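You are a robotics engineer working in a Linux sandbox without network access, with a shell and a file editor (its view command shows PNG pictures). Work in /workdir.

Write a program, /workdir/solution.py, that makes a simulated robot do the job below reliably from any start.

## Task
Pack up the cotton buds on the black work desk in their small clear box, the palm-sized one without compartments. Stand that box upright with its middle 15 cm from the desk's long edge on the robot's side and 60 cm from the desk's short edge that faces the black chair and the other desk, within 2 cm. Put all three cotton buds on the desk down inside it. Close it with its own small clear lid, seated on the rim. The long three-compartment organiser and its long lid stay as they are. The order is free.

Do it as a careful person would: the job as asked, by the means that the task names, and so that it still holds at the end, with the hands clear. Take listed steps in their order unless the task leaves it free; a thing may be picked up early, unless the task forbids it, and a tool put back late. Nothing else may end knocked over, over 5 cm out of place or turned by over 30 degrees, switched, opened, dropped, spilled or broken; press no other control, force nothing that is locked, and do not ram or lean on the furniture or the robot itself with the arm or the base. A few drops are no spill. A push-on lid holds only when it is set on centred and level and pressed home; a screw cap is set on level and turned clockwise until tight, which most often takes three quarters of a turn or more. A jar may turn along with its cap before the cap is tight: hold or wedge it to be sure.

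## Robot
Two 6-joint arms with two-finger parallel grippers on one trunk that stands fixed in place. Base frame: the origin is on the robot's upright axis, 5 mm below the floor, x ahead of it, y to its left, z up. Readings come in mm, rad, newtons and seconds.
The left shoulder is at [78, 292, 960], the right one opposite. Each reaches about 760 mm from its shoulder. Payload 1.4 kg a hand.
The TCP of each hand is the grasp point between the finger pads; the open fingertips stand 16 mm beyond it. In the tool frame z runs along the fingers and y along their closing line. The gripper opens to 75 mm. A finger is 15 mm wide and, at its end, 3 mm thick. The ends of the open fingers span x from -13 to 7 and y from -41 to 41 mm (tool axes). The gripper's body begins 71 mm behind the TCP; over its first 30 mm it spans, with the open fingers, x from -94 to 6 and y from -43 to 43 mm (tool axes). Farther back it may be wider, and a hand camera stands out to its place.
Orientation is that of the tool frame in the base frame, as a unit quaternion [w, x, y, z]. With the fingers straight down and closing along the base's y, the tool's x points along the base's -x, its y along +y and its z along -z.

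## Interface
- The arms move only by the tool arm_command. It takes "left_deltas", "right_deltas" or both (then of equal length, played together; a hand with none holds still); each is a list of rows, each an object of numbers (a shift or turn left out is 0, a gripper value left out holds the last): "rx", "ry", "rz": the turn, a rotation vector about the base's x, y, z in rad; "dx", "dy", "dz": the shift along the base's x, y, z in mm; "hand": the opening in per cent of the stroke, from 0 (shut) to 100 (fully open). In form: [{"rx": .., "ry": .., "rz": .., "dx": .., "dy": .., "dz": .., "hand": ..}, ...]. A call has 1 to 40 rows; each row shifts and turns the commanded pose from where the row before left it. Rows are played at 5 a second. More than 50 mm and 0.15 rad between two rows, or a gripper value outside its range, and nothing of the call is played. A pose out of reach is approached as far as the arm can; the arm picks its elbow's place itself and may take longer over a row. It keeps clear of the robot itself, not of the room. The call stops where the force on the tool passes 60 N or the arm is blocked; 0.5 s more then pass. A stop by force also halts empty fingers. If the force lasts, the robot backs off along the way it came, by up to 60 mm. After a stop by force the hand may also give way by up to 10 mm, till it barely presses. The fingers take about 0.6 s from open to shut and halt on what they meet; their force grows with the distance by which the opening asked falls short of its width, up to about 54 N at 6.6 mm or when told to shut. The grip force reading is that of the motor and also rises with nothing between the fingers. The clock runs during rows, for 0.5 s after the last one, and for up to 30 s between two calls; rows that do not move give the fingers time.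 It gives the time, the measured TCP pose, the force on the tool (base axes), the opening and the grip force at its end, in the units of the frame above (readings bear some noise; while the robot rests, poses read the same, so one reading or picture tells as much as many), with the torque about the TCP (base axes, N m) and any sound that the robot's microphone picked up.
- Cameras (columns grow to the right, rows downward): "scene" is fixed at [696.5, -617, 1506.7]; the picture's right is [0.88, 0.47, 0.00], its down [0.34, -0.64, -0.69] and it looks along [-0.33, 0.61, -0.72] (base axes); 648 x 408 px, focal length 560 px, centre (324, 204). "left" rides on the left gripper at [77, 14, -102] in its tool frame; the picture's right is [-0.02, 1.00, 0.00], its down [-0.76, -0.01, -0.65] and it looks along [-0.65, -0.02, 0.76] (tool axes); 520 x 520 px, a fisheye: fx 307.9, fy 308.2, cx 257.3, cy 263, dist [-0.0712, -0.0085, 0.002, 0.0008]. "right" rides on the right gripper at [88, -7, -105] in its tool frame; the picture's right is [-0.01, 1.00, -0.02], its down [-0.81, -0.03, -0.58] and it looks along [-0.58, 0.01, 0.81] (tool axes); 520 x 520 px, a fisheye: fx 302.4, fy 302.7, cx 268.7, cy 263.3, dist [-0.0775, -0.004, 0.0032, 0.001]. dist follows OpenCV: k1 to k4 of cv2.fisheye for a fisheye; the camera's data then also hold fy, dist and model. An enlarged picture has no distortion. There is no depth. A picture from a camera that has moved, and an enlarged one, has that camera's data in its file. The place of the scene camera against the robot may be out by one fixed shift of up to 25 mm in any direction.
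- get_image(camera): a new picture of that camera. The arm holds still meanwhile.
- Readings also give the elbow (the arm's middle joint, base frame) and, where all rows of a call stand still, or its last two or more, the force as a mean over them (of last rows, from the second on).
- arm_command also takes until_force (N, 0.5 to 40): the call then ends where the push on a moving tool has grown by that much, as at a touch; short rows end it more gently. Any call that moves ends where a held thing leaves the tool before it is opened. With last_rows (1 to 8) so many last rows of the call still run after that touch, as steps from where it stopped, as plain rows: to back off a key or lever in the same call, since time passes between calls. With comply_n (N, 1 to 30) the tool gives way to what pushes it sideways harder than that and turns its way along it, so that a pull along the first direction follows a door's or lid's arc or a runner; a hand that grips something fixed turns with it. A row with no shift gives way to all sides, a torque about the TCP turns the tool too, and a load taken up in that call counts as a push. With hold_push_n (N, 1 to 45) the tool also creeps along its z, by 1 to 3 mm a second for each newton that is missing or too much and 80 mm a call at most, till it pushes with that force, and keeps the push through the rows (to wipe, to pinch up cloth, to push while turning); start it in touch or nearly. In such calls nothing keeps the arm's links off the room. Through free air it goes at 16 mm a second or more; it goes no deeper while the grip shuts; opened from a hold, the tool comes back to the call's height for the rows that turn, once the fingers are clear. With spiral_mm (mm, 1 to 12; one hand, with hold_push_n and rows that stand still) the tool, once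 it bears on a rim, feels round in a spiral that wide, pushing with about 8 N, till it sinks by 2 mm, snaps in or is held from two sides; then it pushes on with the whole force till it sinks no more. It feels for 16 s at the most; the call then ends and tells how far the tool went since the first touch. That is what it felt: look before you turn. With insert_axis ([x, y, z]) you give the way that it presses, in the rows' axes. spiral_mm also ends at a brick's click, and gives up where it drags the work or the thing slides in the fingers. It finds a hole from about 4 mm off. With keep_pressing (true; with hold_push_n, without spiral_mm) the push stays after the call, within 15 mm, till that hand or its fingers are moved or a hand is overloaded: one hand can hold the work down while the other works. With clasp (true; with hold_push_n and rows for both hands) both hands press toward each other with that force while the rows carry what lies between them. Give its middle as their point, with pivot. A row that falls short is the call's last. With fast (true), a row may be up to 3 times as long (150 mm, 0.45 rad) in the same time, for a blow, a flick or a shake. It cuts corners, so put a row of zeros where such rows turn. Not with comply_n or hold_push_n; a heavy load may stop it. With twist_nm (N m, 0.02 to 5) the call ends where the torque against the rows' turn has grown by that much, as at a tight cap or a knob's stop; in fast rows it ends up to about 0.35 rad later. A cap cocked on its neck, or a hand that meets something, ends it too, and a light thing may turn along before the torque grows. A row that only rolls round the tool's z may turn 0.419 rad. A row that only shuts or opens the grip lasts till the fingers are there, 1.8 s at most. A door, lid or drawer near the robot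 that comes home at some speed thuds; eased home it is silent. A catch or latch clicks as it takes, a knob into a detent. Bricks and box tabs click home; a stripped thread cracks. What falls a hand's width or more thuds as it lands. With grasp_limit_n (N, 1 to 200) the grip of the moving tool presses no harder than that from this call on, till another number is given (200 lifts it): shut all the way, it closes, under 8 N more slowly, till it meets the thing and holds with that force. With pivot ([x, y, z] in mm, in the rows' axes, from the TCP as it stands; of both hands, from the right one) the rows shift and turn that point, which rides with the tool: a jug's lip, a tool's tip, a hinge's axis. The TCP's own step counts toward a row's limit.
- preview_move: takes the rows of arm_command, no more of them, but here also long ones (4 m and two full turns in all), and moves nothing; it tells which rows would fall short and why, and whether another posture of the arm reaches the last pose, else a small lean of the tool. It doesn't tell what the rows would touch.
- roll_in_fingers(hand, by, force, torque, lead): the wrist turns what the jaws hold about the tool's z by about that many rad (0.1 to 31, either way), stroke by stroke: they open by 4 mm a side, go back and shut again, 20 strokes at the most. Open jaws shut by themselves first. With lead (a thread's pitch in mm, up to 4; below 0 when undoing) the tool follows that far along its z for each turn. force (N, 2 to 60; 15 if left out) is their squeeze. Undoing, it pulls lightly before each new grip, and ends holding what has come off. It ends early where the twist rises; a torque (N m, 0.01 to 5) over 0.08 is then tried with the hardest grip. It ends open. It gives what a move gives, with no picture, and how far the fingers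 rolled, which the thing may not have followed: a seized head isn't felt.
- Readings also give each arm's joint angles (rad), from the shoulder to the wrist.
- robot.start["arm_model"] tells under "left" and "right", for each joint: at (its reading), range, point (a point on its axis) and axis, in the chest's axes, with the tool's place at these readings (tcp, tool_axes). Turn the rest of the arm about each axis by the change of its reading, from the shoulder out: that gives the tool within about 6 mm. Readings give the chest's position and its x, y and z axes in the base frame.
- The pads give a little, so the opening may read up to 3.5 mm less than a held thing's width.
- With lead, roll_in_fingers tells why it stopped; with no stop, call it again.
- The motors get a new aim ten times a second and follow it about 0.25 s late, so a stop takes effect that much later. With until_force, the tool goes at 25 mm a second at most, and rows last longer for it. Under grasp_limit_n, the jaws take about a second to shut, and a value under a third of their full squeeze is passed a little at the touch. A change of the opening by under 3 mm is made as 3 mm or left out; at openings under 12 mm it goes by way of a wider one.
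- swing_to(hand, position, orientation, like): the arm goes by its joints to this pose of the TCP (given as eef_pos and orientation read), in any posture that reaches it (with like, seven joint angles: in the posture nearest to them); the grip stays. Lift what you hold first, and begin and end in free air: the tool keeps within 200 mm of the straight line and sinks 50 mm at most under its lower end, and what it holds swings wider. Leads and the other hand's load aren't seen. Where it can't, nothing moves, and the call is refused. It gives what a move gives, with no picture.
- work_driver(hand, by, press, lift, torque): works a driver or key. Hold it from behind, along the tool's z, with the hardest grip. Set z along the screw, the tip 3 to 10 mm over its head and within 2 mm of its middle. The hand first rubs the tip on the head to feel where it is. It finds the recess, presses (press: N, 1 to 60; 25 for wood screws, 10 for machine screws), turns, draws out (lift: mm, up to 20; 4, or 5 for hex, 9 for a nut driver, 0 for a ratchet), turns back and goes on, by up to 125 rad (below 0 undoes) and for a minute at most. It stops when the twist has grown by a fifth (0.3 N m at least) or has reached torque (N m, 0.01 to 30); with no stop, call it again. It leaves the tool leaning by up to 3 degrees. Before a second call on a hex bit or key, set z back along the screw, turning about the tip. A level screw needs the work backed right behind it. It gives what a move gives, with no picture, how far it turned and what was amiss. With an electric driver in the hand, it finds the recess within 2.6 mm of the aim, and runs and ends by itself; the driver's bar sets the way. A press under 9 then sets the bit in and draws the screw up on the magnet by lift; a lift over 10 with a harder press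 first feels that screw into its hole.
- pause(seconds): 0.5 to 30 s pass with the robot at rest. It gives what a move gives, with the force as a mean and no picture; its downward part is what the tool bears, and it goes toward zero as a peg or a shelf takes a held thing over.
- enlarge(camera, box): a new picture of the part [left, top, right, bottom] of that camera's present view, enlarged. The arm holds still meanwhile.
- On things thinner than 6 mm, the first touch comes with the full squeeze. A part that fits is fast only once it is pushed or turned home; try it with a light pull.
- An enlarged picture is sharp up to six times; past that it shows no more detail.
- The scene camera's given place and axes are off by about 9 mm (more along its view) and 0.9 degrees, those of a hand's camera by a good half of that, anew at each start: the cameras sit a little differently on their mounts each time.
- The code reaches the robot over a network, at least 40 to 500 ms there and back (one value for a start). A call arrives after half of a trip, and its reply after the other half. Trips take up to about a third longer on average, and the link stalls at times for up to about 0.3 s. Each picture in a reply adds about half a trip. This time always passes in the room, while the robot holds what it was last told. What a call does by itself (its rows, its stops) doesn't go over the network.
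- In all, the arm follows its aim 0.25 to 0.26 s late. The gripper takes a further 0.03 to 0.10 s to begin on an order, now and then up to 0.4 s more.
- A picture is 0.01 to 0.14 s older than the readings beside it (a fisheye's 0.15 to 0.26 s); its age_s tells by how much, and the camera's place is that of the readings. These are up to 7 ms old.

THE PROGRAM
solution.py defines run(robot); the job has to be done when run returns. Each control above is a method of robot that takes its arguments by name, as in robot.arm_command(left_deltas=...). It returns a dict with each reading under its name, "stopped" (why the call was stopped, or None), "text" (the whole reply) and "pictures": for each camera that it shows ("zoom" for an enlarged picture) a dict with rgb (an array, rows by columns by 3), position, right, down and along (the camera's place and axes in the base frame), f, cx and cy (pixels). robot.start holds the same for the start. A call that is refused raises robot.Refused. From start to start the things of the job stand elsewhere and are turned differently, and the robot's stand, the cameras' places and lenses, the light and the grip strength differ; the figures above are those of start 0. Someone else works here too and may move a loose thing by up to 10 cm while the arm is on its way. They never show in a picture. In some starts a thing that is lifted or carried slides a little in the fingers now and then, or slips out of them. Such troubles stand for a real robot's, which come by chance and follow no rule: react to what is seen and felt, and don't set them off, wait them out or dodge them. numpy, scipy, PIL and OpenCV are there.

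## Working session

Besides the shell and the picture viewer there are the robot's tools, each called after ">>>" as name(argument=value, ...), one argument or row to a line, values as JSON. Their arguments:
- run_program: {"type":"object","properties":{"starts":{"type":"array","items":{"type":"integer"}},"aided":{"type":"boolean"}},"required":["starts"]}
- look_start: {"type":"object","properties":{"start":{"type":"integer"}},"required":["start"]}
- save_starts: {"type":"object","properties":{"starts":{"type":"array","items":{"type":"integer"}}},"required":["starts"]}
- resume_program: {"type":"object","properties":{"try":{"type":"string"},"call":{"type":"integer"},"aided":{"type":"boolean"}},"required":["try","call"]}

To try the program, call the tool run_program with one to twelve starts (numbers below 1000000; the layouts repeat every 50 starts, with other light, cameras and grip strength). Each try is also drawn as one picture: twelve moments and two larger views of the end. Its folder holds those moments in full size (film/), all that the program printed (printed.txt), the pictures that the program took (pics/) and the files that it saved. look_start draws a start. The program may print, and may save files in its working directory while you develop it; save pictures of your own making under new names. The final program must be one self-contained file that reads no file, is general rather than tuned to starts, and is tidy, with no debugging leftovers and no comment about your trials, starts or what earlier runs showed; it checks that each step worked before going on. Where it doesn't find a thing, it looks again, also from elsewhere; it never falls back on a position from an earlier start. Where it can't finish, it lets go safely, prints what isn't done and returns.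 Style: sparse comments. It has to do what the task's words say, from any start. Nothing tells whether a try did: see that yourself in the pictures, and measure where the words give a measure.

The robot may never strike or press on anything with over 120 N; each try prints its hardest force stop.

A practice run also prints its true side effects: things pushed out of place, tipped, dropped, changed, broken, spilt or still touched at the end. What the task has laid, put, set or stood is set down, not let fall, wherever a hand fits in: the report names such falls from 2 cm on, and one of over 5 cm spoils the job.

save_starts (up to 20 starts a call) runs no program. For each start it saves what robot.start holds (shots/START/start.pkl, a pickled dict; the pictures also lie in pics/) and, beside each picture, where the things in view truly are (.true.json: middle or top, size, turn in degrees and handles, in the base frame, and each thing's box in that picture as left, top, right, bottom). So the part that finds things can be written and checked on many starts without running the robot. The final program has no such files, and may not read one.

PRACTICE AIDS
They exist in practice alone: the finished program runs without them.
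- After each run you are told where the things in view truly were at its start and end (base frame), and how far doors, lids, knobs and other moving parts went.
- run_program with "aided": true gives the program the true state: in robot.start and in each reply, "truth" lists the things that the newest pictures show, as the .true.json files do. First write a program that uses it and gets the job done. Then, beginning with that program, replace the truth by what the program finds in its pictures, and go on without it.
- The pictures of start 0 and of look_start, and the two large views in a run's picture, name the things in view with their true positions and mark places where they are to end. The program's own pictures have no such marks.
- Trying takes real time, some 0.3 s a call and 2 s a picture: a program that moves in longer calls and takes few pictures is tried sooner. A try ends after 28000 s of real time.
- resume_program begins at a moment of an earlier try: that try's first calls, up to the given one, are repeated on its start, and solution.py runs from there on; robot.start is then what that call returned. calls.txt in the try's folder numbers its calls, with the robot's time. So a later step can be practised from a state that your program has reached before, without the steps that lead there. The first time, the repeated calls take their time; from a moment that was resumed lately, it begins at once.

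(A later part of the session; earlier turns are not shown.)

```bash
cd /workdir && cat dev/job.py
```

```text
from world import *  #dev


SLOTS = (10., -10., 0.)
PRESS = 45.
CLEAR_OF_BODY = 395.
FINGER_ROOM = list(product((-8, 8, 24), (-48, -38, 38, 48), [0]))
FAR_EDGE, TIPPED = np.array([43., 0., -19.]), 1.3


def over(T, height, pitch):
    """Tool pose with the fingertips that high over the thing at T, closing across it, leaning toward its x."""
    R = T[:3, :3] @ rot((0, -pitch, 0)) @ DOWN
    return frame(R, apply(T, (-4, 0, height)) - R @ TIP)


def best_place(places, cost):
    place = min(places, key=cost, default=None)
    if place is None:
        raise GiveUp('there is no free place within reach')
    return place


class Job(World):
    def __init__(self, robot):
        super().__init__(robot)
        self.held = self.lost_at = self.worker = self.brought_to = None
        self.blind_spots, self.pressed, self.clings, self.remedies = [], False, False, 0
        self.pulls, self.skids = {}, set()

    def persist(self, step, tries):
        """Repeats the step till it reports its aim as reached."""
        trouble = 'it took too many tries'
        for _ in range(tries):
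            try:
                self.put_back()
                if step():
                    return
            except Setback as setback:
                trouble = setback
                dbg('SETBACK', setback)
        raise GiveUp(trouble)

    def survey(self):
        for arm in self.arms:
            for turn in (0, 0.3, -0.3):
                arm.go(frame(rot(UP * turn) @ rot((0, -1.1, 0)) @ DOWN, (480, arm.side * 330, 1100)), 950)
                if arm.calibrate():
                    break
            arm.park()
        self.find(BOX)
        self.acquaint(self.nearest(self.place('box')[:3, 3]))
        self.measure_desk()
        self.find(LID)
        return True

    def acquaint(self, arm):
        if arm not in self.studied:
            if not self.study(arm, BOX):
                self.find(BOX)
                raise Setback('the box was moved')
            self.studied.append(arm)

    def spots(self):
        corner = self.place('corner')
        grid = [corner @ flat(x, y, 0, 0) for x in range(90, 215, 20) for y in range(200, 900, 20)]
        return [T for T in grid if T[0, 3] > CLEAR_OF_BODY + 20]

    def is_cramped(self, T):
        """Whether a box at T is too near the robot's body or the desk's edge for its lid to be nudged."""
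        return T[0, 3] < CLEAR_OF_BODY or (inv(self.place('corner')) @ T)[0, 3] < 45

    def pitch_for(self, arm, *places, pitches=(0.1, 0.2, 0.3)):
        """The least lean with which the arm can hold a box or lid at all the places, or None."""
        return next((p for p in pitches if all(arm.reaches(over(arm.facing(T), 30, p)) for T in places)), None)

    def crowding(self, shell, start, end):
        """Cost of the other things' nearness to the shell's straight way and to its end."""
        other = mate(shell)
        points = np.vstack([apply(self.place(other.name), other.footprint)]
                           + [apply(T, np.linspace(*BUD_ENDS, 5)) for T in self.buds])
        gaps = np.array([shell.gap(T, points) for T in straight(start, end, 15)])
        return 15 * max(0, 45 - gaps[-1]) + 8 * np.maximum(0, 12 - gaps).sum()

    def drag(self, P, to):
        """Slides the thing whose top is at P till that point is over to, pressing with the shut fingertips.
        If P is just out of reach, they start as near to it as they can."""
        to = np.r_[to[:2], P[2]]
        for short, tilt, roll, arm in product(range(0, 45, 4), np.r_[0.1:0.95:0.1, 0.96], ROLLS, self.arms):
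            R = arm.leaning(P, tilt, roll)
            start, end = (frame(R, Q - R @ TIP) for Q in (P + short * unit(to - P), to))
            if arm.reaches(start) and arm.reaches(end):
                break
        else:
            raise GiveUp('a thing lies out of reach')
        dbg('DRAG', arm.name, tilt, roll, P[:2], to[:2], short)
        self.move(arm, shifted(start, 10 * UP), 0, within=2)
        arm.shift(-24 * UP, 3)
        end = arm.as_read(end)
        arm.play(straight(arm.aim, shifted(end, -14 * UP), 8))
        for _ in range(8):
            miss = (end - arm.reading)[:3, 3] * (1, 1, 0)
            dbg('   miss', miss, arm.force)
            if np.linalg.norm(miss) < 3:
                break
            arm.shift(miss, 4)
        arm.shift((arm.reading - arm.aim)[:3, 3] * (1, 1, 0), 6)
        arm.lift(25)
        show()

    def slide_lid(self, way, on_box):
        """Slides the lid, with the box if it is on that, along the way or a part of it. The fingertips creep over
        the light lid as they pull it, and would flip it at its edge. Once they skid, they push it from behind."""
        T, length, ahead = self.place('lid'), np.linalg.norm(way[:2]), unit(way * (1, 1, 0))
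        P, arm, pull = T[:3, 3], self.nearest(T[:3, 3]), self.pulls.get(on_box)
        if pull and np.linalg.norm(P - pull[0]) < 0.35 * pull[1] - 4:
            self.skids.add(on_box)
        edge = 0.5 / np.max(abs(ahead @ T[:3, :2]) / LID.size[:2])
        room = min(12, 712 - arm.distance(P - edge * ahead))
        if on_box in self.skids and room > 1:
            length, start = min(length, 65), P - (edge + room) * ahead
        else:
            behind = 0 if on_box else np.clip(660 - arm.distance(P), -14, 14)
            if not on_box:
                length = min(length, (24 + behind) * (1 if room > 1 and not pull else 2.6))
            self.pulls[on_box], start = (P, length), P + LID.size[2] * UP - behind * ahead
        self.drag(start, start + length * ahead)
        self.assume(LID, shifted(T, (1 if on_box else 0.85) * length * ahead))

    def fetch(self, shell, arm):
        """Drags the shell toward a free place where the arm can grasp it."""
        T = self.place(shell.name)
        ends = [flat(*S[:3, 3], yaw_of(T)) for S in self.spots() if 330 < arm.distance(S[:3, 3]) < 480]
        end = best_place(ends, lambda S: np.linalg.norm(S - T) + self.crowding(shell, T, S))
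        if shell is LID:
            self.slide_lid((end - T)[:3, 3], False)
        else:
            self.drag(T[:3, 3] + FLOOR * UP, end[:3, 3])
            self.assume(BOX, end)

    def close_on(self, arm, width, force):
        """Shuts the fingers on a thing that wide; where they drag on the desk, the hand eases off."""
        self.held = arm, arm.pose, min(arm.width, STROKE)
        for _ in range(3):
            with suppress(Setback):
                arm.grip(0, force)
            if arm.width < width + 2:
                break
            dbg('EASE', arm.width)
            arm.shift(5 * UP)

    def let_go(self, arm, opening):
        arm.grip(opening)
        self.held = None
        arm.lift(35)

    def put_back(self):
        """Sets what a hand may still hold down where it was taken up."""
        if self.held:
            arm, origin, opening = self.held
            arm.lift(max(0, origin[2, 3] + 32 - arm.pose[2, 3]))
            arm.go(shifted(origin, 6 * UP), origin[2, 3] + 40)
            arm.shift(-6 * UP, 2)
            self.let_go(arm, opening)

    def confirm(self, arm, shell):
        """Takes a last look from close by. Where that failed before though the shell was there, it needn't succeed."""
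        P = self.place(shell.name)[:3, 3]
        if not self.sight(arm, shell) and all(np.linalg.norm(P - Q) > 8 for Q in self.blind_spots):
            self.blind_spots.append(P)
            raise Setback(f'the {shell.name} was moved')

    def take(self, shell, arm, pitch, behind=0):
        """Grasps the shell across its width, that far behind its middle, and returns its pose in the tool's frame."""
        on_box = shell is LID and self.lid_raised
        self.move(arm, over(arm.facing(self.place(shell.name)), 45, pitch), STROKE)
        if not on_box:
            self.confirm(arm, shell)
        T, other = arm.facing(self.place(shell.name)), mate(shell)
        if not on_box and other.gap(self.place(other.name), apply(T, FINGER_ROOM)) < 2:
            self.fetch(LID, self.locate(LID))
            raise Setback('the lid lay too near the box')
        arm.go(over(T @ flat(-behind, 0, 0, 0), shell.size[2] + 6, pitch), within=1.2)
        arm.shift(-(shell.size[2] + (6 if on_box else 8)) * UP, 2)
        if (left := apply(inv(T) @ arm.pose, TIP)[2]) > 4 and arm.force[2] < 7:
            dbg('   lower', left)
            arm.shift(-min(left, 9) * UP, 2)
        self.close_on(arm, shell.size[1], 12)
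        dbg('TAKE', shell.name, arm.name, pitch, arm.width, untwist(inv(T) @ arm.pose)[:3], arm.force)
        if abs(arm.width - shell.size[1] + 1) > 3:
            self.let_go(arm, STROKE)
            raise Setback(f'the fingers missed the {shell.name}')
        return inv(arm.pose) @ T

    def bring_box(self, *users):
        """Carries the box to a free place that is handy for these arms, and within the first one's reach."""
        def cost(start, end):
            stretch = max(380, *(user.distance(end[:3, 3]) for user in users))
            return stretch + 0.3 * np.linalg.norm(end[:3, 3] - self.goal) + self.crowding(BOX, start, end)
        self.locate(BOX)
        T = self.place('box')
        arm = users[0] if self.pitch_for(users[0], T) else self.nearest(T[:3, 3])
        if not self.pitch_for(arm, T):
            self.fetch(BOX, arm)
        else:
            self.acquaint(arm)
            spots = sorted((S for S in self.spots() if np.linalg.norm(S - T) > 15), key=lambda S: cost(S, S))
            spots = islice((S for S in spots if self.pitch_for(arm, T, S) and self.pitch_for(users[0], S)), 25)
            end = best_place(spots, lambda S: cost(T, S))
            dbg('BRING', arm.name, users[0].name, T[:2, 3], end[:2, 3])
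            grasp = self.take(BOX, arm, self.pitch_for(arm, T, end))
            tool = shifted(arm.facing(end), 6 * UP) @ inv(grasp)
            try:
                arm.lift(12)
                arm.go(tool, step=20)
                arm.shift(-14 * UP, 2)
            finally:
                self.assume(BOX, arm.pose @ grasp)
            self.let_go(arm, STROKE)
        show()
        self.locate(BOX)

    def bud_grasp(self, arm, bud):
        """The bud's pose as the fingers will take it and their pitch, as upright as the reach allows, or None."""
        options = product(np.arange(0.15, 0.6, 0.1), (0, .15, -.15, .3, -.3), (0, .2, -.2), (0, np.pi))
        for pitch, side, slack, end in sorted(options, key=lambda o: o[0] + 2 * abs(o[1]) + 2 * abs(o[2])):
            T = arm.facing(bud) @ flat(0, 0, 0, end + slack) @ frame(rot((side, 0, 0)))
            if arm.reaches(over(T, 15, pitch)) and arm.reaches(over(arm.facing(self.place('box')), 30, pitch)):
                return T, pitch
        return None

    def pick_bud(self, arm, bud):
        """Grasps and lifts the bud; returns its pose in the tool's frame."""
        bud = self.inspect_bud(arm, bud)
        plan = self.bud_grasp(arm, bud)
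        if plan is None or self.misses and arm.distance(bud[:3, 3]) > 560:
            P, inward = bud[:3, 3] - 2 * UP, arm.near_side(bud) * bud[:3, 1]
            self.misses = 0
            self.drag(P - np.interp(arm.distance(P), (580, 680), (14, 25)) * inward, P + 60 * inward)
            raise Setback('a bud lay out of reach')
        T, pitch = plan
        depth = 12 + 12 * pitch + 20 * abs(T[2, 1]) + 3 * (self.misses % 3)
        self.misses += 1
        opening = 13 if BOX.gap(self.place('box'), [bud[:3, 3]]) < 22 else 22
        dbg('PICK', arm.name, pitch, np.degrees(untwist(inv(arm.facing(bud)) @ T)[3:]))
        self.move(arm, shifted(over(T, -2, pitch), 35 * UP), opening)
        seen = self.sight_bud(arm, bud, 20)
        if seen is not None:
            if abs(seen[:2, 0] @ bud[:2, 0]) < 0.99:
                raise Setback('a bud was moved')
            T = frame(T[:3, :3], seen[:3, 3])
        self.move(arm, shifted(over(T, -2, pitch), 8 * UP), within=1.5)
        arm.shift(-depth * UP, 2)
        dbg('   down', untwist(inv(over(T, -2, pitch)) @ arm.pose)[:3], arm.force)
        self.close_on(arm, 4, 16)
        arm.lift(22)
        dbg('   width', arm.width); show('cotton bud')
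        return self.centre_bud(arm, inv(over(np.eye(4), -2, pitch)))

    def pick_leaning(self, arm, bud):
        """Like pick_bud, for a bud that leans on the rim: it is grasped where the fingers clear the walls."""
        box, bud = self.place('box'), arm.facing(bud)
        stick = apply(inv(box) @ bud, np.outer((0, 5, -5, 10, -10, 15, -15), (1, 0, 0)))
        room = np.array([27, 16 + self.misses % 4, 99])
        clear = np.clip(stick, -room, room)
        P = clear[np.argmin(np.linalg.norm(clear - stick, axis=1))]
        T = flat(*apply(box, P), yaw_of(bud))
        self.misses += 1
        self.move(arm, over(T, 34 - P[2], 0.3), 13, within=1.5)
        arm.shift((P[2] - 38) * UP, 3)
        dbg('TUCK', P, apply(inv(box) @ arm.pose, TIP), arm.force)
        if apply(inv(T) @ arm.pose, TIP)[2] > 1:
            arm.lift(25)
            raise Setback('a bud leans on the rim, too near a wall')
        self.close_on(arm, 4, 16)
        grasp = inv(arm.pose) @ bud
        grasp[1, 3] = 0
        arm.lift(25)
        dbg('   tucked', arm.width, untwist(grasp))
        return self.centre_bud(arm, grasp)

    def centre_bud(self, arm, grasp):
        """Corrects the grasp by where the held bud's near end is seen."""
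        T = arm.pose @ grasp
        offset = bud_offset(arm.look(apply(T, [(-50, 0, 0), (-10, 0, 0)]), 10), T)
        dbg('   end', offset)
        if offset is None or offset < -4 and arm.width < 0.3:
            raise Setback('the bud is not in the fingers')
        return grasp @ flat(offset, 0, 0, 0)

    def approach_box(self, arm, grasp, ahead, aside, height):
        """Brings the held thing beside the box and returns the box's pose as seen from there."""
        box = arm.facing(self.place('box'))
        arm.go(box @ flat(ahead, aside * arm.near_side(box), height, 0) @ inv(grasp))
        self.confirm(arm, BOX)
        return arm.facing(self.place('box'))

    def lay_bud(self, arm, grasp, ahead):
        taken = apply(inv(arm.facing(self.place('box'))), np.reshape([T[:3, 3] for T in self.packed], (-1, 3)))[:, 1]
        slot = max(SLOTS, key=lambda y: abs(taken - y).min(initial=99))
        T = self.approach_box(arm, grasp, 0, 55, 22) @ flat(ahead, slot, 26, 0)
        grasp = self.centre_bud(arm, grasp)
        arm.go(T @ inv(grasp), arm.pose[2, 3] + 26, within=1.2)
        arm.shift(-24 * UP, 3)
        dbg('   in', untwist(inv(T) @ arm.pose @ grasp)[:3], arm.force)
        self.packed.append(T)
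        self.let_go(arm, 13)

    def fill_box(self):
        """Puts one more bud in; true once all three are seen to lie in the box."""
        leaning = self.count_packed(self.worker)
        if len(self.packed) == 3:
            return True
        if not leaning and len(self.buds) < 3 - len(self.packed):
            self.find_buds(3 - len(self.packed), self.lost_at)
        buds = leaning or self.buds
        if not buds:
            raise GiveUp('a bud was not found')
        box = self.place('box')
        pairs = [(arm, k) for k, bud in enumerate(buds) for arm in self.arms
                 if arm.distance(bud[:3, 3]) < 500 or arm is self.nearest(bud[:3, 3])]
        arm, k = min(pairs, key=lambda p: p[0].distance(buds[p[1]][:3, 3]) + 999 * (not self.pitch_for(p[0], box)))
        if not self.pitch_for(arm, box) or not leaning and BOX.gap(box, [buds[k][:3, 3]]) < 11:
            self.worker = None
            self.bring_box(arm, *self.arms)
            return False
        self.acquaint(arm)
        self.worker, self.lost_at = arm, buds[k][:3, 3]
        grasp = self.pick_leaning(arm, buds[k]) if leaning else self.pick_bud(arm, buds.pop(k))
        try:
            self.lay_bud(arm, grasp, 1 if leaning else -1.5)
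        finally:
            self.lost_at = arm.pose[:3, 3]
        self.misses = 0
        return False

    def inspect_bud(self, arm, bud):
        for roll in ROLLS:
            if self.peer(bud[:3, 3], 220, roll, arm) and (seen := self.sight_bud(arm, bud, 35)) is not None:
                return seen
        if (seen := self.sight_bud(self.overview(), bud, 35)) is None:
            raise Setback('a bud was moved')
        return seen

    def centre_lid(self, arm, grasp):
        """Corrects the grasp by how the lid is seen to sit between the fingers."""
        view, spread = arm.look(apply(grasp, LID.points), 12, arm.eye_mount), (6, 1, 5, .01, .06, .01)
        starts = [fit_shell(view, LID, grasp @ flat(x, 0, -2, 0), spread)[0] for x in (-7, 0, 7)]
        seen, _, score = max((fit_shell(view, LID, T, spread) for T in starts), key=lambda fit: fit[2])
        dbg('HELD', score, untwist(inv(grasp) @ seen) * (1, 1, 1, 57, 57, 57))
        if arm.width < LID.size[1] - 5:
            raise Setback('the lid is not in the fingers')
        return seen if score > 0.3 else grasp

    def lay_lid(self, arm):
        """Lays the lid on the rim, a little toward the arm, so that two sides of its skirt drop past the walls."""
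        grasp = self.take(LID, arm, self.pitch_for(arm, self.place('lid'), self.place('box')) or 0.35)
        self.lid_lifted, self.worker = True, arm
        arm.lift(max(12, self.desk + 26 - (arm.pose @ grasp)[2, 3]))
        try:
            box = self.approach_box(arm, grasp, 15, 84, 30)
        except Setback:
            self.clings = self.lid_raised
            raise
        grasp = self.centre_lid(arm, grasp)
        arm.go(box @ flat(-3.5, 3.5 * arm.near_side(box), 24, 0) @ inv(grasp), arm.pose[2, 3] + 16, within=1.2)
        arm.shift(-5 * UP, 2)
        self.assume(LID, arm.pose @ grasp)
        dbg('ON', untwist(inv(box) @ arm.pose @ grasp) * (1, 1, 1, 57, 57, 57), arm.force)
        self.let_go(arm, STROKE)
        rel(self, 'FREE')
        self.remedies = 0
        self.nudge_lid(arm.near_side(box) * box[:3, 1])

    def nudge_lid(self, side):
        """Pushes the lid from that side till its skirt bears on the wall, which centres it.
        The push is brisk, so that the light box stays behind for that long. From beyond the desk, it starts higher."""
        lid = self.place('lid')
        P = np.r_[lid[:2, 3], self.desk + 11] + side * (LID.size[:2] @ abs(side @ lid[:3, :2]) / 2 + 70)
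        rise = 15 * UP * (apply(inv(self.place('corner')), P)[0] < 12)
        self.pressed = False
        for arm, pitch in product(sorted(self.arms, key=lambda arm: arm is not self.worker), np.arange(0.1, 0.65, 0.1)):
            across = arm.facing(flat(*P, np.arctan2(side[0], -side[1])))
            R = rot(0.25 * np.cross(UP, side)) @ over(across, 0, pitch)[:3, :3]
            start = frame(R, P - R @ TIP)
            if arm.reaches(start) and arm.reaches(shifted(start, -110 * side)):
                self.move(arm, shifted(start, rise), 0, within=2.5)
                self.assume(LID, shifted(lid, -42 * side))
                self.assume(BOX, shifted(self.place('box'), -30 * side))
                arm.play([shifted(arm.aim, -way * side - rise) for way in (55, 110, 110)], fast=True)
                dbg('   pushed', arm.name, pitch, apply(arm.pose, TIP)[2] - self.desk, rise[2])
                arm.shift(22 * side + 8 * UP, 5)
                arm.shift(40 * UP)
                rel(self, 'NUDGE')
                return
        dbg('NUDGE unreachable')

    def free_lid(self, arm):
        """Frees a lid that is wedged toward the arm: stands the box by it on its far edge and pushes it down.
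        The hand stays right over that edge, and gives up if it strays, so that the box cannot topple."""
        def tipped(T, angle):
            return T @ frame(rot((0, angle, 0)), FAR_EDGE) @ frame(p=-FAR_EDGE) @ inv(grasp)
        grasp = self.take(LID, arm, 0.93, 16)
        arm.grip(0, 35)
        lid = arm.pose @ grasp
        ends = [shifted(frame(lid[:3, :3], S[:3, 3]), 20 * UP, turn * UP)
                for S in self.spots() for turn in np.arange(-1.2, 1.3, 0.4)]
        ends.sort(key=lambda T: np.linalg.norm(difference(T, lid) * (1, 1, 1, 0, 0, 70)))
        end = next((T for T in ends if arm.reaches(tipped(T, 0)) and arm.reaches(tipped(T, TIPPED))), None)
        if end is not None:
            dbg('TIP', difference(end, lid))
            arm.play(straight(arm.aim, arm.as_read(end @ inv(grasp)), 8))
            self.assume(LID, arm.pose @ grasp)
            arm.aim = arm.reading
            way = [tipped(arm.aim @ grasp, angle) for angle in np.linspace(0, TIPPED, 18)]
            arm.play(way + way[-1:])
            state(self, 'TIPPED', arm)  #dbg
            places = [arm.pose[:3, 3]]
            for k in range(10):
                way += arm.strained((places[0] - places[-1]) * (.3, .3, 0) - 5 * UP, 2)
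                arm.play(way[-2:] + way[-1:])
                places.append(arm.pose[:3, 3])
                state(self, 'PUSHED %.1f %.1f %.1f' % (*((places[-1] - places[0])[:2] @ end[:2, :2]), places[-1][2] - places[-2][2]), arm)  #dbg
                has_slid = k > 1 and places[-2][2] - places[-1][2] > 4.4
                if has_slid or arm.force[2] > 32 or np.linalg.norm((places[-1] - places[0])[:2]) > 4:
                    break
            arm.play(way[::-1])
        self.let_go(arm, STROKE)
        rel(self, 'FREED')

    def press_lid(self, arm):
        lid = arm.facing(self.place('lid'))
        T = flat(*lid[:2, 3], self.desk, yaw_of(lid))
        self.move(arm, over(T, 38, self.pitch_for(arm, T) or 0.45), 30, within=2)
        arm.shift(-18 * UP, 4)
        way = [arm.aim] + arm.strained(-PRESS * UP)
        self.pressed = True
        with suppress(Setback):
            arm.play(way + way[-1:] * 2 + way[::-1])
        dbg('PRESS', untwist(inv(T) @ arm.pose)[:3], arm.force)
        arm.lift(25)
        rel(self, 'PRESSED')

    def cover_box(self):
        """Takes the next step toward getting the lid off the desk and onto the box."""
        arm, self.worker = self.nearest(self.place('lid')[:3, 3]), None
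        if self.lid_raised:
            self.fetch(LID, arm)
            return
        if not self.fill_box():
            return
        box = self.place('box')
        if not self.pitch_for(arm, box):
            self.bring_box(arm)
        elif self.is_cramped(box) or arm.distance(box[:3, 3]) > 440 and self.brought_to is not arm:
            self.bring_box(arm)
            self.brought_to = arm
        elif arm not in self.studied:
            self.acquaint(arm)
        elif not self.pitch_for(arm, self.place('lid'), box):
            self.fetch(LID, arm)
        else:
            self.lay_lid(arm)

    def close_box(self):
        """Takes the next step toward a closed box; true once the lid is pressed home and seen to be seated."""
        arm = self.locate(LID, self.worker if self.lid_lifted else None)
        if self.lid_rest[2, 3] < SEATED - 3:
            self.cover_box()
            return False
        askew = self.lid_rest[2, 2] < 0.99
        if not askew:
            self.assume(BOX, self.place('lid'), 5)
        if not self.pitch_for(arm, self.place('box')):
            self.fetch(LID, arm)
            return False
        seated, low_ends, low_sides = self.lie_of_lid(arm)
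        if seated and self.pressed:
            return True
        self.remedies += 1
        wedged = not low_sides and any(end @ arm.facing(self.place('lid'))[:3, 0] < 0 for end in low_ends)
        clings, self.clings = self.clings, False
        if not seated and self.is_cramped(shifted(self.place('box'), (20, 0, 0))):
            self.fetch(LID, arm)
        elif wedged and (clings or self.remedies > 3 and self.remedies % 3 == 1):
            self.free_lid(arm)
            self.press_lid(self.locate(LID, arm))
        elif not seated and (askew or self.remedies % 3 == 0 or not low_ends + low_sides):
            self.lay_lid(arm)
        elif low_ends and low_sides:
            self.nudge_lid(*(low_sides if self.remedies % 3 == 1 else low_ends))
        else:
            if not seated:
                self.nudge_lid(*low_ends, *low_sides)
            self.press_lid(self.locate(LID, arm))
        return False

    def place_box(self):
        """Slides the closed box toward its goal; true once it is seen to stand there."""
        self.locate(LID)
        if self.lid_rest[2, 3] < SEATED - 3:
            self.persist(self.close_box, 24)
        P = self.place('lid')[:3, 3]
        dbg('GOAL', P - self.goal, err(self, None))
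        if np.linalg.norm((P - self.goal)[:2]) < (9 if self.skids else 6):
            return True
        self.slide_lid(self.goal - P, True)
        return False

    def retire(self):
        for step in (self.put_back, self.left.park, self.right.park):
            for _ in range(3):
                with suppress(Setback):
                    step()


def run(robot):
    job = Job(robot)
    steps = [(job.survey, 4, 'finding the box, its lid and its place'), (job.fill_box, 20, 'putting the buds in'),
             (job.close_box, 24, 'closing the box'), (job.place_box, 16, 'standing the box at its place')]
    try:
        while steps:
            job.persist(*steps[0][:2])
            steps.pop(0)
    except Exception as reason:
        import traceback; dbg(traceback.format_exc())  #dbg
        print(f'Stopped, as {reason}. Not done:', '; '.join(name for *_, name in steps))
    finally:
        job.retire()
    verdict(job)  #dbg
```

```bash
cd /workdir && cat dev/geo.py dev/arm.py
```

```text
import re
from contextlib import suppress
from itertools import chain, islice, product

import numpy as np
import cv2
from scipy import ndimage
from scipy.spatial.transform import Rotation

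UP = np.array([0., 0., 1.])
inv = np.linalg.inv


def unit(v):
    return v / np.linalg.norm(v, axis=-1, keepdims=True)


def rot(v):
    return Rotation.from_rotvec(v).as_matrix()


def rotvec(R):
    return Rotation.from_matrix(R).as_rotvec()


def frame(R=np.eye(3), p=(0, 0, 0)):
    T = np.eye(4)
    T[:3, :3], T[:3, 3] = R, p
    return T


def flat(x, y, z, yaw):
    return frame(rot(UP * yaw), (x, y, z))


def twist(v):
    return frame(rot(v[3:]), v[:3])


def untwist(T):
    return np.r_[T[:3, 3], rotvec(T[:3, :3])]


def apply(T, P):
    return np.asarray(P, float) @ T[:3, :3].T + T[:3, 3]


def yaw_of(T):
    return np.arctan2(T[1, 0], T[0, 0])
from vis import *  #dev


JOINTS = [0, 1, 3, 4, 5, 6]
DOWN = np.diag([-1., 1., -1.])
STROKE = 75.
TIP = np.array([6., 0., 16.])
CLEAR_RAY = np.array([-0.26, 0., 0.966])


class Setback(Exception):
    """A step went wrong; the job may go on after a fresh look."""


class GiveUp(Exception):
    """The job cannot go on."""


class Belief:
    """Kalman filter over the robot's calibration errors and the places of things."""

    def __init__(self):
        self.x, self.cov, self.slots = np.zeros(0), np.zeros((0, 0)), {}

    def __getitem__(self, name):
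        return self.x[self.slots[name]]

    def __contains__(self, name):
        return name in self.slots

    def set(self, name, mean, sigma):
        if name not in self.slots:
            n = len(sigma)
            self.slots[name] = np.arange(n) + len(self.x)
            self.x, self.cov = np.pad(self.x, (0, n)), np.pad(self.cov, (0, n))
        self.fade(name, 0., sigma)
        self.x[self.slots[name]] = mean

    def fade(self, name, keep, sigma):
        k = self.slots[name]
        self.x[k] *= keep
        self.cov[k] *= keep
        self.cov[:, k] *= keep
        self.cov[k, k] += (1 - keep ** 2) * np.square(sigma)

    def update(self, names, residual, gate=np.inf):
        """Takes in residual() = 0, given in standard deviations, unless it is over gate of them off."""
        k = np.concatenate([self.slots[n] for n in names])
        prior = self.x.copy()
        for _ in range(3):
            r = residual()
            H = np.zeros((len(r), len(prior)))
            for i in k:
                self.x[i] += 1e-5
                H[:, i] = (residual() - r) / 1e-5
                self.x[i] -= 1e-5
            surprise = -r - H @ (prior - self.x)
            weight = inv(H @ self.cov @ H.T + np.eye(len(r)))
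            gain = self.cov @ H.T @ weight
            self.x = prior + gain @ surprise
        self.misfit = np.sqrt(surprise @ weight @ surprise)
        if self.misfit > gate:
            self.x = prior
            return False
        rest = np.eye(len(prior)) - gain @ H
        self.cov = rest @ self.cov @ rest.T + gain @ gain.T
        return True


class Chain:
    """Kinematics of one arm, in the frame of its readings."""

    def __init__(self, model, chest):
        self.model, self.chest = model, frame(p=chest)
        self.at = np.array(model['at'])[JOINTS]
        self.low, self.high = np.array(model['range'])[JOINTS].T
        self.side = -np.sign(model['axis'][0][2])
        _, points, tool = self.joints(np.array([0, 0, 1, 1, 1, 0]) * np.pi / 2)
        self.base, self.shoulder = points[0, :2], points[1] - np.r_[points[0, :2], 0]
        self.upper, fore = points[2, 2] - points[1, 2], points[3] - points[2]
        self.fore, self.crook = np.linalg.norm(fore), np.arctan2(fore[2], fore[0])
        self.drop = points[3, 2] - points[4, 2]
        self.wrist = apply(inv(tool), np.r_[points[3, :2], points[4, 2]])
        self.low[2] = self.crook + 0.15

    def joints(self, q):
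        T, axes, points = self.chest, [], []
        for j, turn in zip(JOINTS, q - self.at):
            axis, point = unit(np.array(self.model['axis'][j])), np.array(self.model['point'][j])
            axes.append(T[:3, :3] @ axis)
            points.append(apply(T, point))
            R = rot(axis * turn)
            T = T @ frame(R, point - R @ point)
        return np.array(axes), np.array(points), T @ frame(np.array(self.model['tool_axes']).T, self.model['tcp'])

    def forward(self, q):
        return self.joints(q)[2]

    def solve(self, T):
        """Joint angles for a tool pose, and how far (mm) the arm could still stretch there."""
        w = apply(T, self.wrist)
        bearing = np.arctan2(*(w[:2] - self.base)[::-1])
        R = rot(UP * -bearing) @ T[:3, :3]
        pitch, swing = np.arctan2(R[0, 2], R[2, 2]) % (2 * np.pi), np.arcsin(np.clip(R[1, 2], -1, 1))
        rolled = (rot((0, pitch - np.pi, 0)) @ rot((swing, 0, 0)) @ DOWN).T @ R
        r = np.linalg.norm(w[:2] - self.base) - self.shoulder[0] - self.drop * np.sin(pitch)
        z = w[2] - self.shoulder[2] - self.drop * np.cos(pitch)
        a, b = self.upper, self.fore
        bend = np.arccos(np.clip((r * r + z * z - a * a - b * b) / (2 * a * b), -1, 1))
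        lean = np.arctan2(r, z) - np.arctan2(b * np.sin(bend), a + b * np.cos(bend))
        q = np.array([-self.side * bearing, lean, bend + self.crook, pitch - lean - bend - self.crook,
                      np.pi / 2 + self.side * swing, -self.side * yaw_of(rolled)])
        return q, a + b - np.hypot(r, z)

    def reaches(self, T, spare=8., margin=0.08):
        q, slack = self.solve(T)
        return slack >= spare and np.all((q > self.low + margin) & (q < self.high - margin))

    def error_modes(self, q):
        """Tool shifts and turns due to joint offsets, sag under weight and a misplaced base."""
        axes, points, tool = self.joints(q)
        tcp, eye = tool[:3, 3], np.eye(3)
        by_joint = np.c_[np.cross(axes, tcp - points), axes].T
        loads = [(1.2, points[1:3].mean(axis=0)), (1.0, points[2:4].mean(axis=0)),
                 (1.4, apply(tool, (-40, 0, -130)))]
        torque = [sum(kg * np.cross(c - points[j], -0.01 * UP) @ axes[j] for kg, c in loads[j - 1:]) for j in (1, 2, 3)]
        tilt = np.c_[np.cross(eye[:2], tcp - points[0]), eye[:2]].T
        return np.hstack([by_joint, by_joint[:, 1:4] * torque, np.eye(6)[:, :3], tilt])


class Camera:
    """A camera whose true pose, eye(), depends on the belief's states."""

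    def __init__(self, robot, belief, name):
        self.robot, self.belief, self.name = robot, belief, name
        self.lens = robot.start['pictures'][name]

    def look(self, points=None, margin=0., eye=None):
        """The whole picture, or an enlarged one of the points (None if they are out of sight)."""
        eye = self.eye() if eye is None else eye
        if points is None:
            return View(self.robot.get_image(camera=self.name)['pictures'][self.name], eye)
        whole = View(self.lens, eye)
        uv, pad = whole.project(points), margin / whole.pixel_mm(np.mean(points, axis=0))
        box = np.clip([uv.min(axis=0) - pad, uv.max(axis=0) + pad], 0, whole.grey.shape[::-1]).astype(int)
        if np.min(box[1] - box[0]) < 12:
            return None
        view = View(self.robot.enlarge(camera=self.name, box=box.ravel().tolist())['pictures']['zoom'], eye)
        VIEWS.append((len(LOG) - 1, view.T))  #dbg
        return view


class Scene(Camera):
    def __init__(self, robot, belief):
        super().__init__(robot, belief, 'scene')
        self.given, self.states = camera_frame(self.lens), ['scene']
        belief.set('scene', 0., [15, 15, 20, .015, .015, .015])

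    def eye(self):
        return self.given @ twist(self.belief['scene'])


def shifted(T, shift, turn=(0, 0, 0)):
    return frame(rot(turn) @ T[:3, :3], T[:3, 3] + shift)


def difference(A, B):
    return np.r_[A[:3, 3] - B[:3, 3], rotvec(A[:3, :3] @ B[:3, :3].T)]


def straight(start, end, step=25.):
    d = difference(end, start)
    n = int(max(np.linalg.norm(d[:3]) / step, np.linalg.norm(d[3:]) / 0.12)) + 1
    return [shifted(start, d[:3] * k / n, d[3:] * k / n) for k in range(1, n + 1)]


class Arm(Camera):
    """One arm with its camera. Poses are true ones unless they are called readings or aims."""

    MODE_SIGMA = [.015, .04, .03, .04, .03, .04, .003, .005, .02, 8, 8, 8, .01, .01]
    LOCAL_SIGMA = [1.5, 1.5, 1., .004, .004, .004]
    MOUNT_SIGMA = [4, 4, 10, .008, .008, .008]
    STIFFNESS = np.array([80, 80, 80, 20, 15, 15]) * 1e3
    LEAD = np.array([.03, 0, 0, 0, .04, .04])

    def __init__(self, robot, belief, name):
        super().__init__(robot, belief, name)
        self.chain = Chain(robot.start['arm_model'][name], robot.start['chest position'])
        self.side = self.chain.side
        self.states = [name + ' ' + s for s in ('modes', 'local', 'mount')]
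        for state, sigma in zip(self.states, (self.MODE_SIGMA, self.LOCAL_SIGMA, self.MOUNT_SIGMA)):
            belief.set(state, 0., sigma)
        self.note(robot.start)
        self.aim, self.seen_at, self.parked = self.reading, self.q, False
        self.mount = inv(self.reading) @ camera_frame(self.lens)
        for x, y in ((380, 300), (380, 0), (480, 200)):
            modes = self.chain.error_modes(self.chain.solve(frame(DOWN, (x, self.side * y, 800)))[0])
            belief.update(self.states[:1], lambda: modes[:3] @ belief[self.states[0]] / (8, 8, 4))

    def note(self, reply):
        w, x, y, z = reply[self.name + '_orientation']
        self.reading = frame(Rotation.from_quat([x, y, z, w]).as_matrix(), reply[self.name + '_eef_pos'])
        self.q = self.chain.solve(self.reading)[0]
        self.modes = self.chain.error_modes(self.q)
        self.width = reply[self.name + '_grip_width']
        self.force = np.array(reply[self.name + '_contact_force'])

    def corrected(self, reading, modes):
        e = modes @ self.belief[self.states[0]] + self.belief[self.states[1]]
        return shifted(reading, e[:3], e[3:])

    def as_read(self, T):
        reading = T
        for _ in range(3):
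            modes = self.chain.error_modes(self.chain.solve(reading)[0])
            reading = T @ inv(self.corrected(reading, modes)) @ reading
        return reading

    @property
    def pose(self):
        return self.corrected(self.reading, self.modes)

    @property
    def eye_mount(self):
        return self.mount @ twist(self.belief[self.states[2]])

    def eye(self):
        return self.pose @ self.eye_mount

    def look(self, *args, **kwargs):
        # What the error model leaves over holds only near the posture in which it was seen.
        moved = np.linalg.norm((self.q - self.seen_at) / (1, 1, 1, 1, 1, 2))
        self.belief.fade(self.states[1], np.exp(-moved / 1.5), self.LOCAL_SIGMA)
        self.seen_at = self.q
        return super().look(*args, **kwargs)

    def reaches(self, T, spare=12.):
        return self.chain.reaches(self.as_read(T), spare)

    def distance(self, P):
        return np.linalg.norm(P[:2] - self.chain.base)

    def bearing(self, P):
        return np.arctan2(*(P[:2] - self.chain.base)[::-1])

    def facing(self, T):
        """The same thing's pose with its x leading away from this arm."""
        return T @ flat(0, 0, 0, np.pi * (T[:2, 0] @ (T[:2, 3] - self.chain.base) < 0))

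    def near_side(self, T):
        """1 if the y of the thing at T leads toward this arm, else -1."""
        return np.sign(T[:2, 1] @ (self.chain.base - T[:2, 3]))

    def leaning(self, P, tilt, roll):
        return rot(UP * self.bearing(P)) @ rot((0, -tilt, 0)) @ rot(UP * roll) @ DOWN

    def vantage(self, P, distance, roll):
        """Pose from which the camera sees P from about that far, as steeply as the reach allows."""
        for tilt, scale in product(np.arange(0, 0.95, 0.1), (1, 0.85, 1.2)):
            R = self.leaning(P, tilt, roll)
            T = frame(R, P - R @ (scale * distance * CLEAR_RAY + self.mount[:3, 3]))
            if apply(T, [(6, -41, 16), (6, 41, 16)])[:, 2].min() > P[2] + 35 and self.reaches(T):
                return T
        return None

    def rows(self, aims):
        self.parked = False
        for T in aims:
            step = difference(T, self.aim)
            self.aim = shifted(self.aim, step[:3], step[3:])
            yield dict(zip(('dx', 'dy', 'dz', 'rx', 'ry', 'rz'), step.tolist()))

    def play(self, aims, opening=None, **options):
        for i in range(0, len(aims), 40):
            rows = list(self.rows(aims[i:i + 40]))
            if opening is not None:
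                rows[0]['hand'] = float(100 * opening / STROKE)
            reply = self.robot.arm_command(**{self.name + '_deltas': rows}, **options)
            self.note(reply)
            shortfall = max(map(float, re.findall(r'short by ([\d.]+) mm', reply['text'])), default=0)
            if reply['stopped'] or shortfall > 5:
                self.aim = self.reading
                raise Setback(reply['stopped'] or 'a pose was out of reach')

    def grip(self, opening, force=200):
        self.play([self.aim] * 4, opening, grasp_limit_n=force)

    def shift(self, by, step=10.):
        way = straight(self.aim, self.eased(shifted(self.aim, by)), step)
        self.play(way + way[-1:])

    def lift(self, height):
        """Rises after a way down. The first step only takes up the joints' friction, which would draw the hand in."""
        slack = 6 * np.r_[unit(self.aim[:2, 3] - self.chain.base), 0] + 15 * UP
        start = self.eased(shifted(self.aim, slack + UP * max(0, self.reading[2, 3] - self.aim[2, 3])))
        way = straight(self.aim, start, 12) + straight(start, self.eased(shifted(start, height * UP)), 10)
        r0 = self.reading  #dbg
        self.play(way + way[-1:])
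        dbg('   lift', height, rot(-UP * self.bearing(r0[:3, 3])) @ (self.reading - r0)[:3, 3], np.degrees(rot(-UP * self.bearing(r0[:3, 3])) @ difference(self.reading, r0)[3:]))

    def strained(self, force, steps=8):
        """Aims that bend the soft joints till the fingertips, where they stand, push with that much more force."""
        axes, points, _ = self.chain.joints(self.q)
        bend = np.sum(axes * np.cross(apply(self.reading, TIP) - points, force), axis=1) / self.STIFFNESS
        q = self.chain.solve(self.aim)[0]
        rest = inv(self.chain.forward(q)) @ self.aim
        return [self.chain.forward(q + bend * (k + 1) / steps) @ rest for k in range(steps)]

    def eased(self, aim):
        """The aim, drawn in as far as the arm needs."""
        inward = np.r_[unit(self.chain.base - aim[:2, 3]), 0]
        options = (shifted(aim, inward * d) for d in range(0, 120, 3))
        return next((T for T in options if self.chain.reaches(shifted(T, 10 * UP), 2, 0.02)), aim)

    def curved(self, start, end, step=35.):
        """Way by the joints, at heights that run evenly from start to end."""
        a, b = self.chain.solve(start)[0], self.chain.solve(end)[0]
        n = int(max(np.linalg.norm(end[:3, 3] - start[:3, 3]) / step, np.abs(b - a).max() / 0.13)) + 1
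        while True:
            way = [self.chain.forward(a + (b - a) * k / n) for k in range(1, n)] + [end.copy()]
            for k, T in enumerate(way, 1):
                T[2, 3] = start[2, 3] + (end[2, 3] - start[2, 3]) * k / n
            steps = np.array([difference(B, A) for A, B in zip([start] + way, way)])
            if np.all(np.linalg.norm(steps.reshape(-1, 2, 3), axis=2) < (1.2 * step, 0.14)):
                return way
            if n > 200:
                raise Setback('no way was found')
            n += 1 + n // 5

    def go(self, T, level=0., opening=None, within=None, step=35.):
        """Goes to T, travelling no lower than level. Every joint arrives from the same side each time,
        so that friction and play repeat; with within (mm), the arrival is repeated till it is that close."""
        goal = self.as_read(T)
        level += goal[2, 3] - T[2, 3]
        above = self.eased(shifted(goal, UP * max(20, level - goal[2, 3])))
        lead = self.chain.forward(self.chain.solve(above)[0] + self.LEAD)
        for _ in range(6 if within else 1):
            risen = self.eased(shifted(self.aim, UP * max(0, level - self.aim[2, 3])))
            way = straight(self.aim, risen, step) + self.curved(risen, lead, step) + [lead]
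            way += straight(lead, above, 8) + [above] + straight(above, shifted(goal, UP * 8), step)
            self.play(way + straight(way[-1], goal, 3) + [goal], opening)
            self.aim = self.reading
            error = np.linalg.norm(difference(goal, self.reading) * (1, 1, .3, 20, 20, 40))
            dbg('go', difference(goal, self.reading)[:3], error)
            if not within or error < within:
                return
        if error > within + 3:
            raise Setback('the hand did not get to its place')

    def park(self):
        if not self.parked:
            self.go(frame(rot((0, -0.15, 0)) @ DOWN, (280, self.side * 450, 990)), 890, STROKE)
            self.parked = True

    def calibrate(self):
        """Finds where the camera sits on its bracket, from the fingertips that it sees."""
        seen = 0
        for opening, sides in ((STROKE, (-1, 1)), (0, (0,))):
            self.grip(opening)
            for side in sides:
                tip = TIP + (0, side * (self.width / 2 + 1), 0)
                view = self.look([tip - 8 * UP], 22, self.eye_mount)
                pixel = find_tip(view, tip)

                def residual():
                    view.T = self.eye_mount
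                    return (view.project(tip) - pixel) * view.pixel_mm(tip) / 0.25
                seen += pixel is not None and self.belief.update(self.states[2:], residual, 4.5)
                dbg('tip', self.belief.misfit, self.belief[self.states[2]])
        return seen == 3
```

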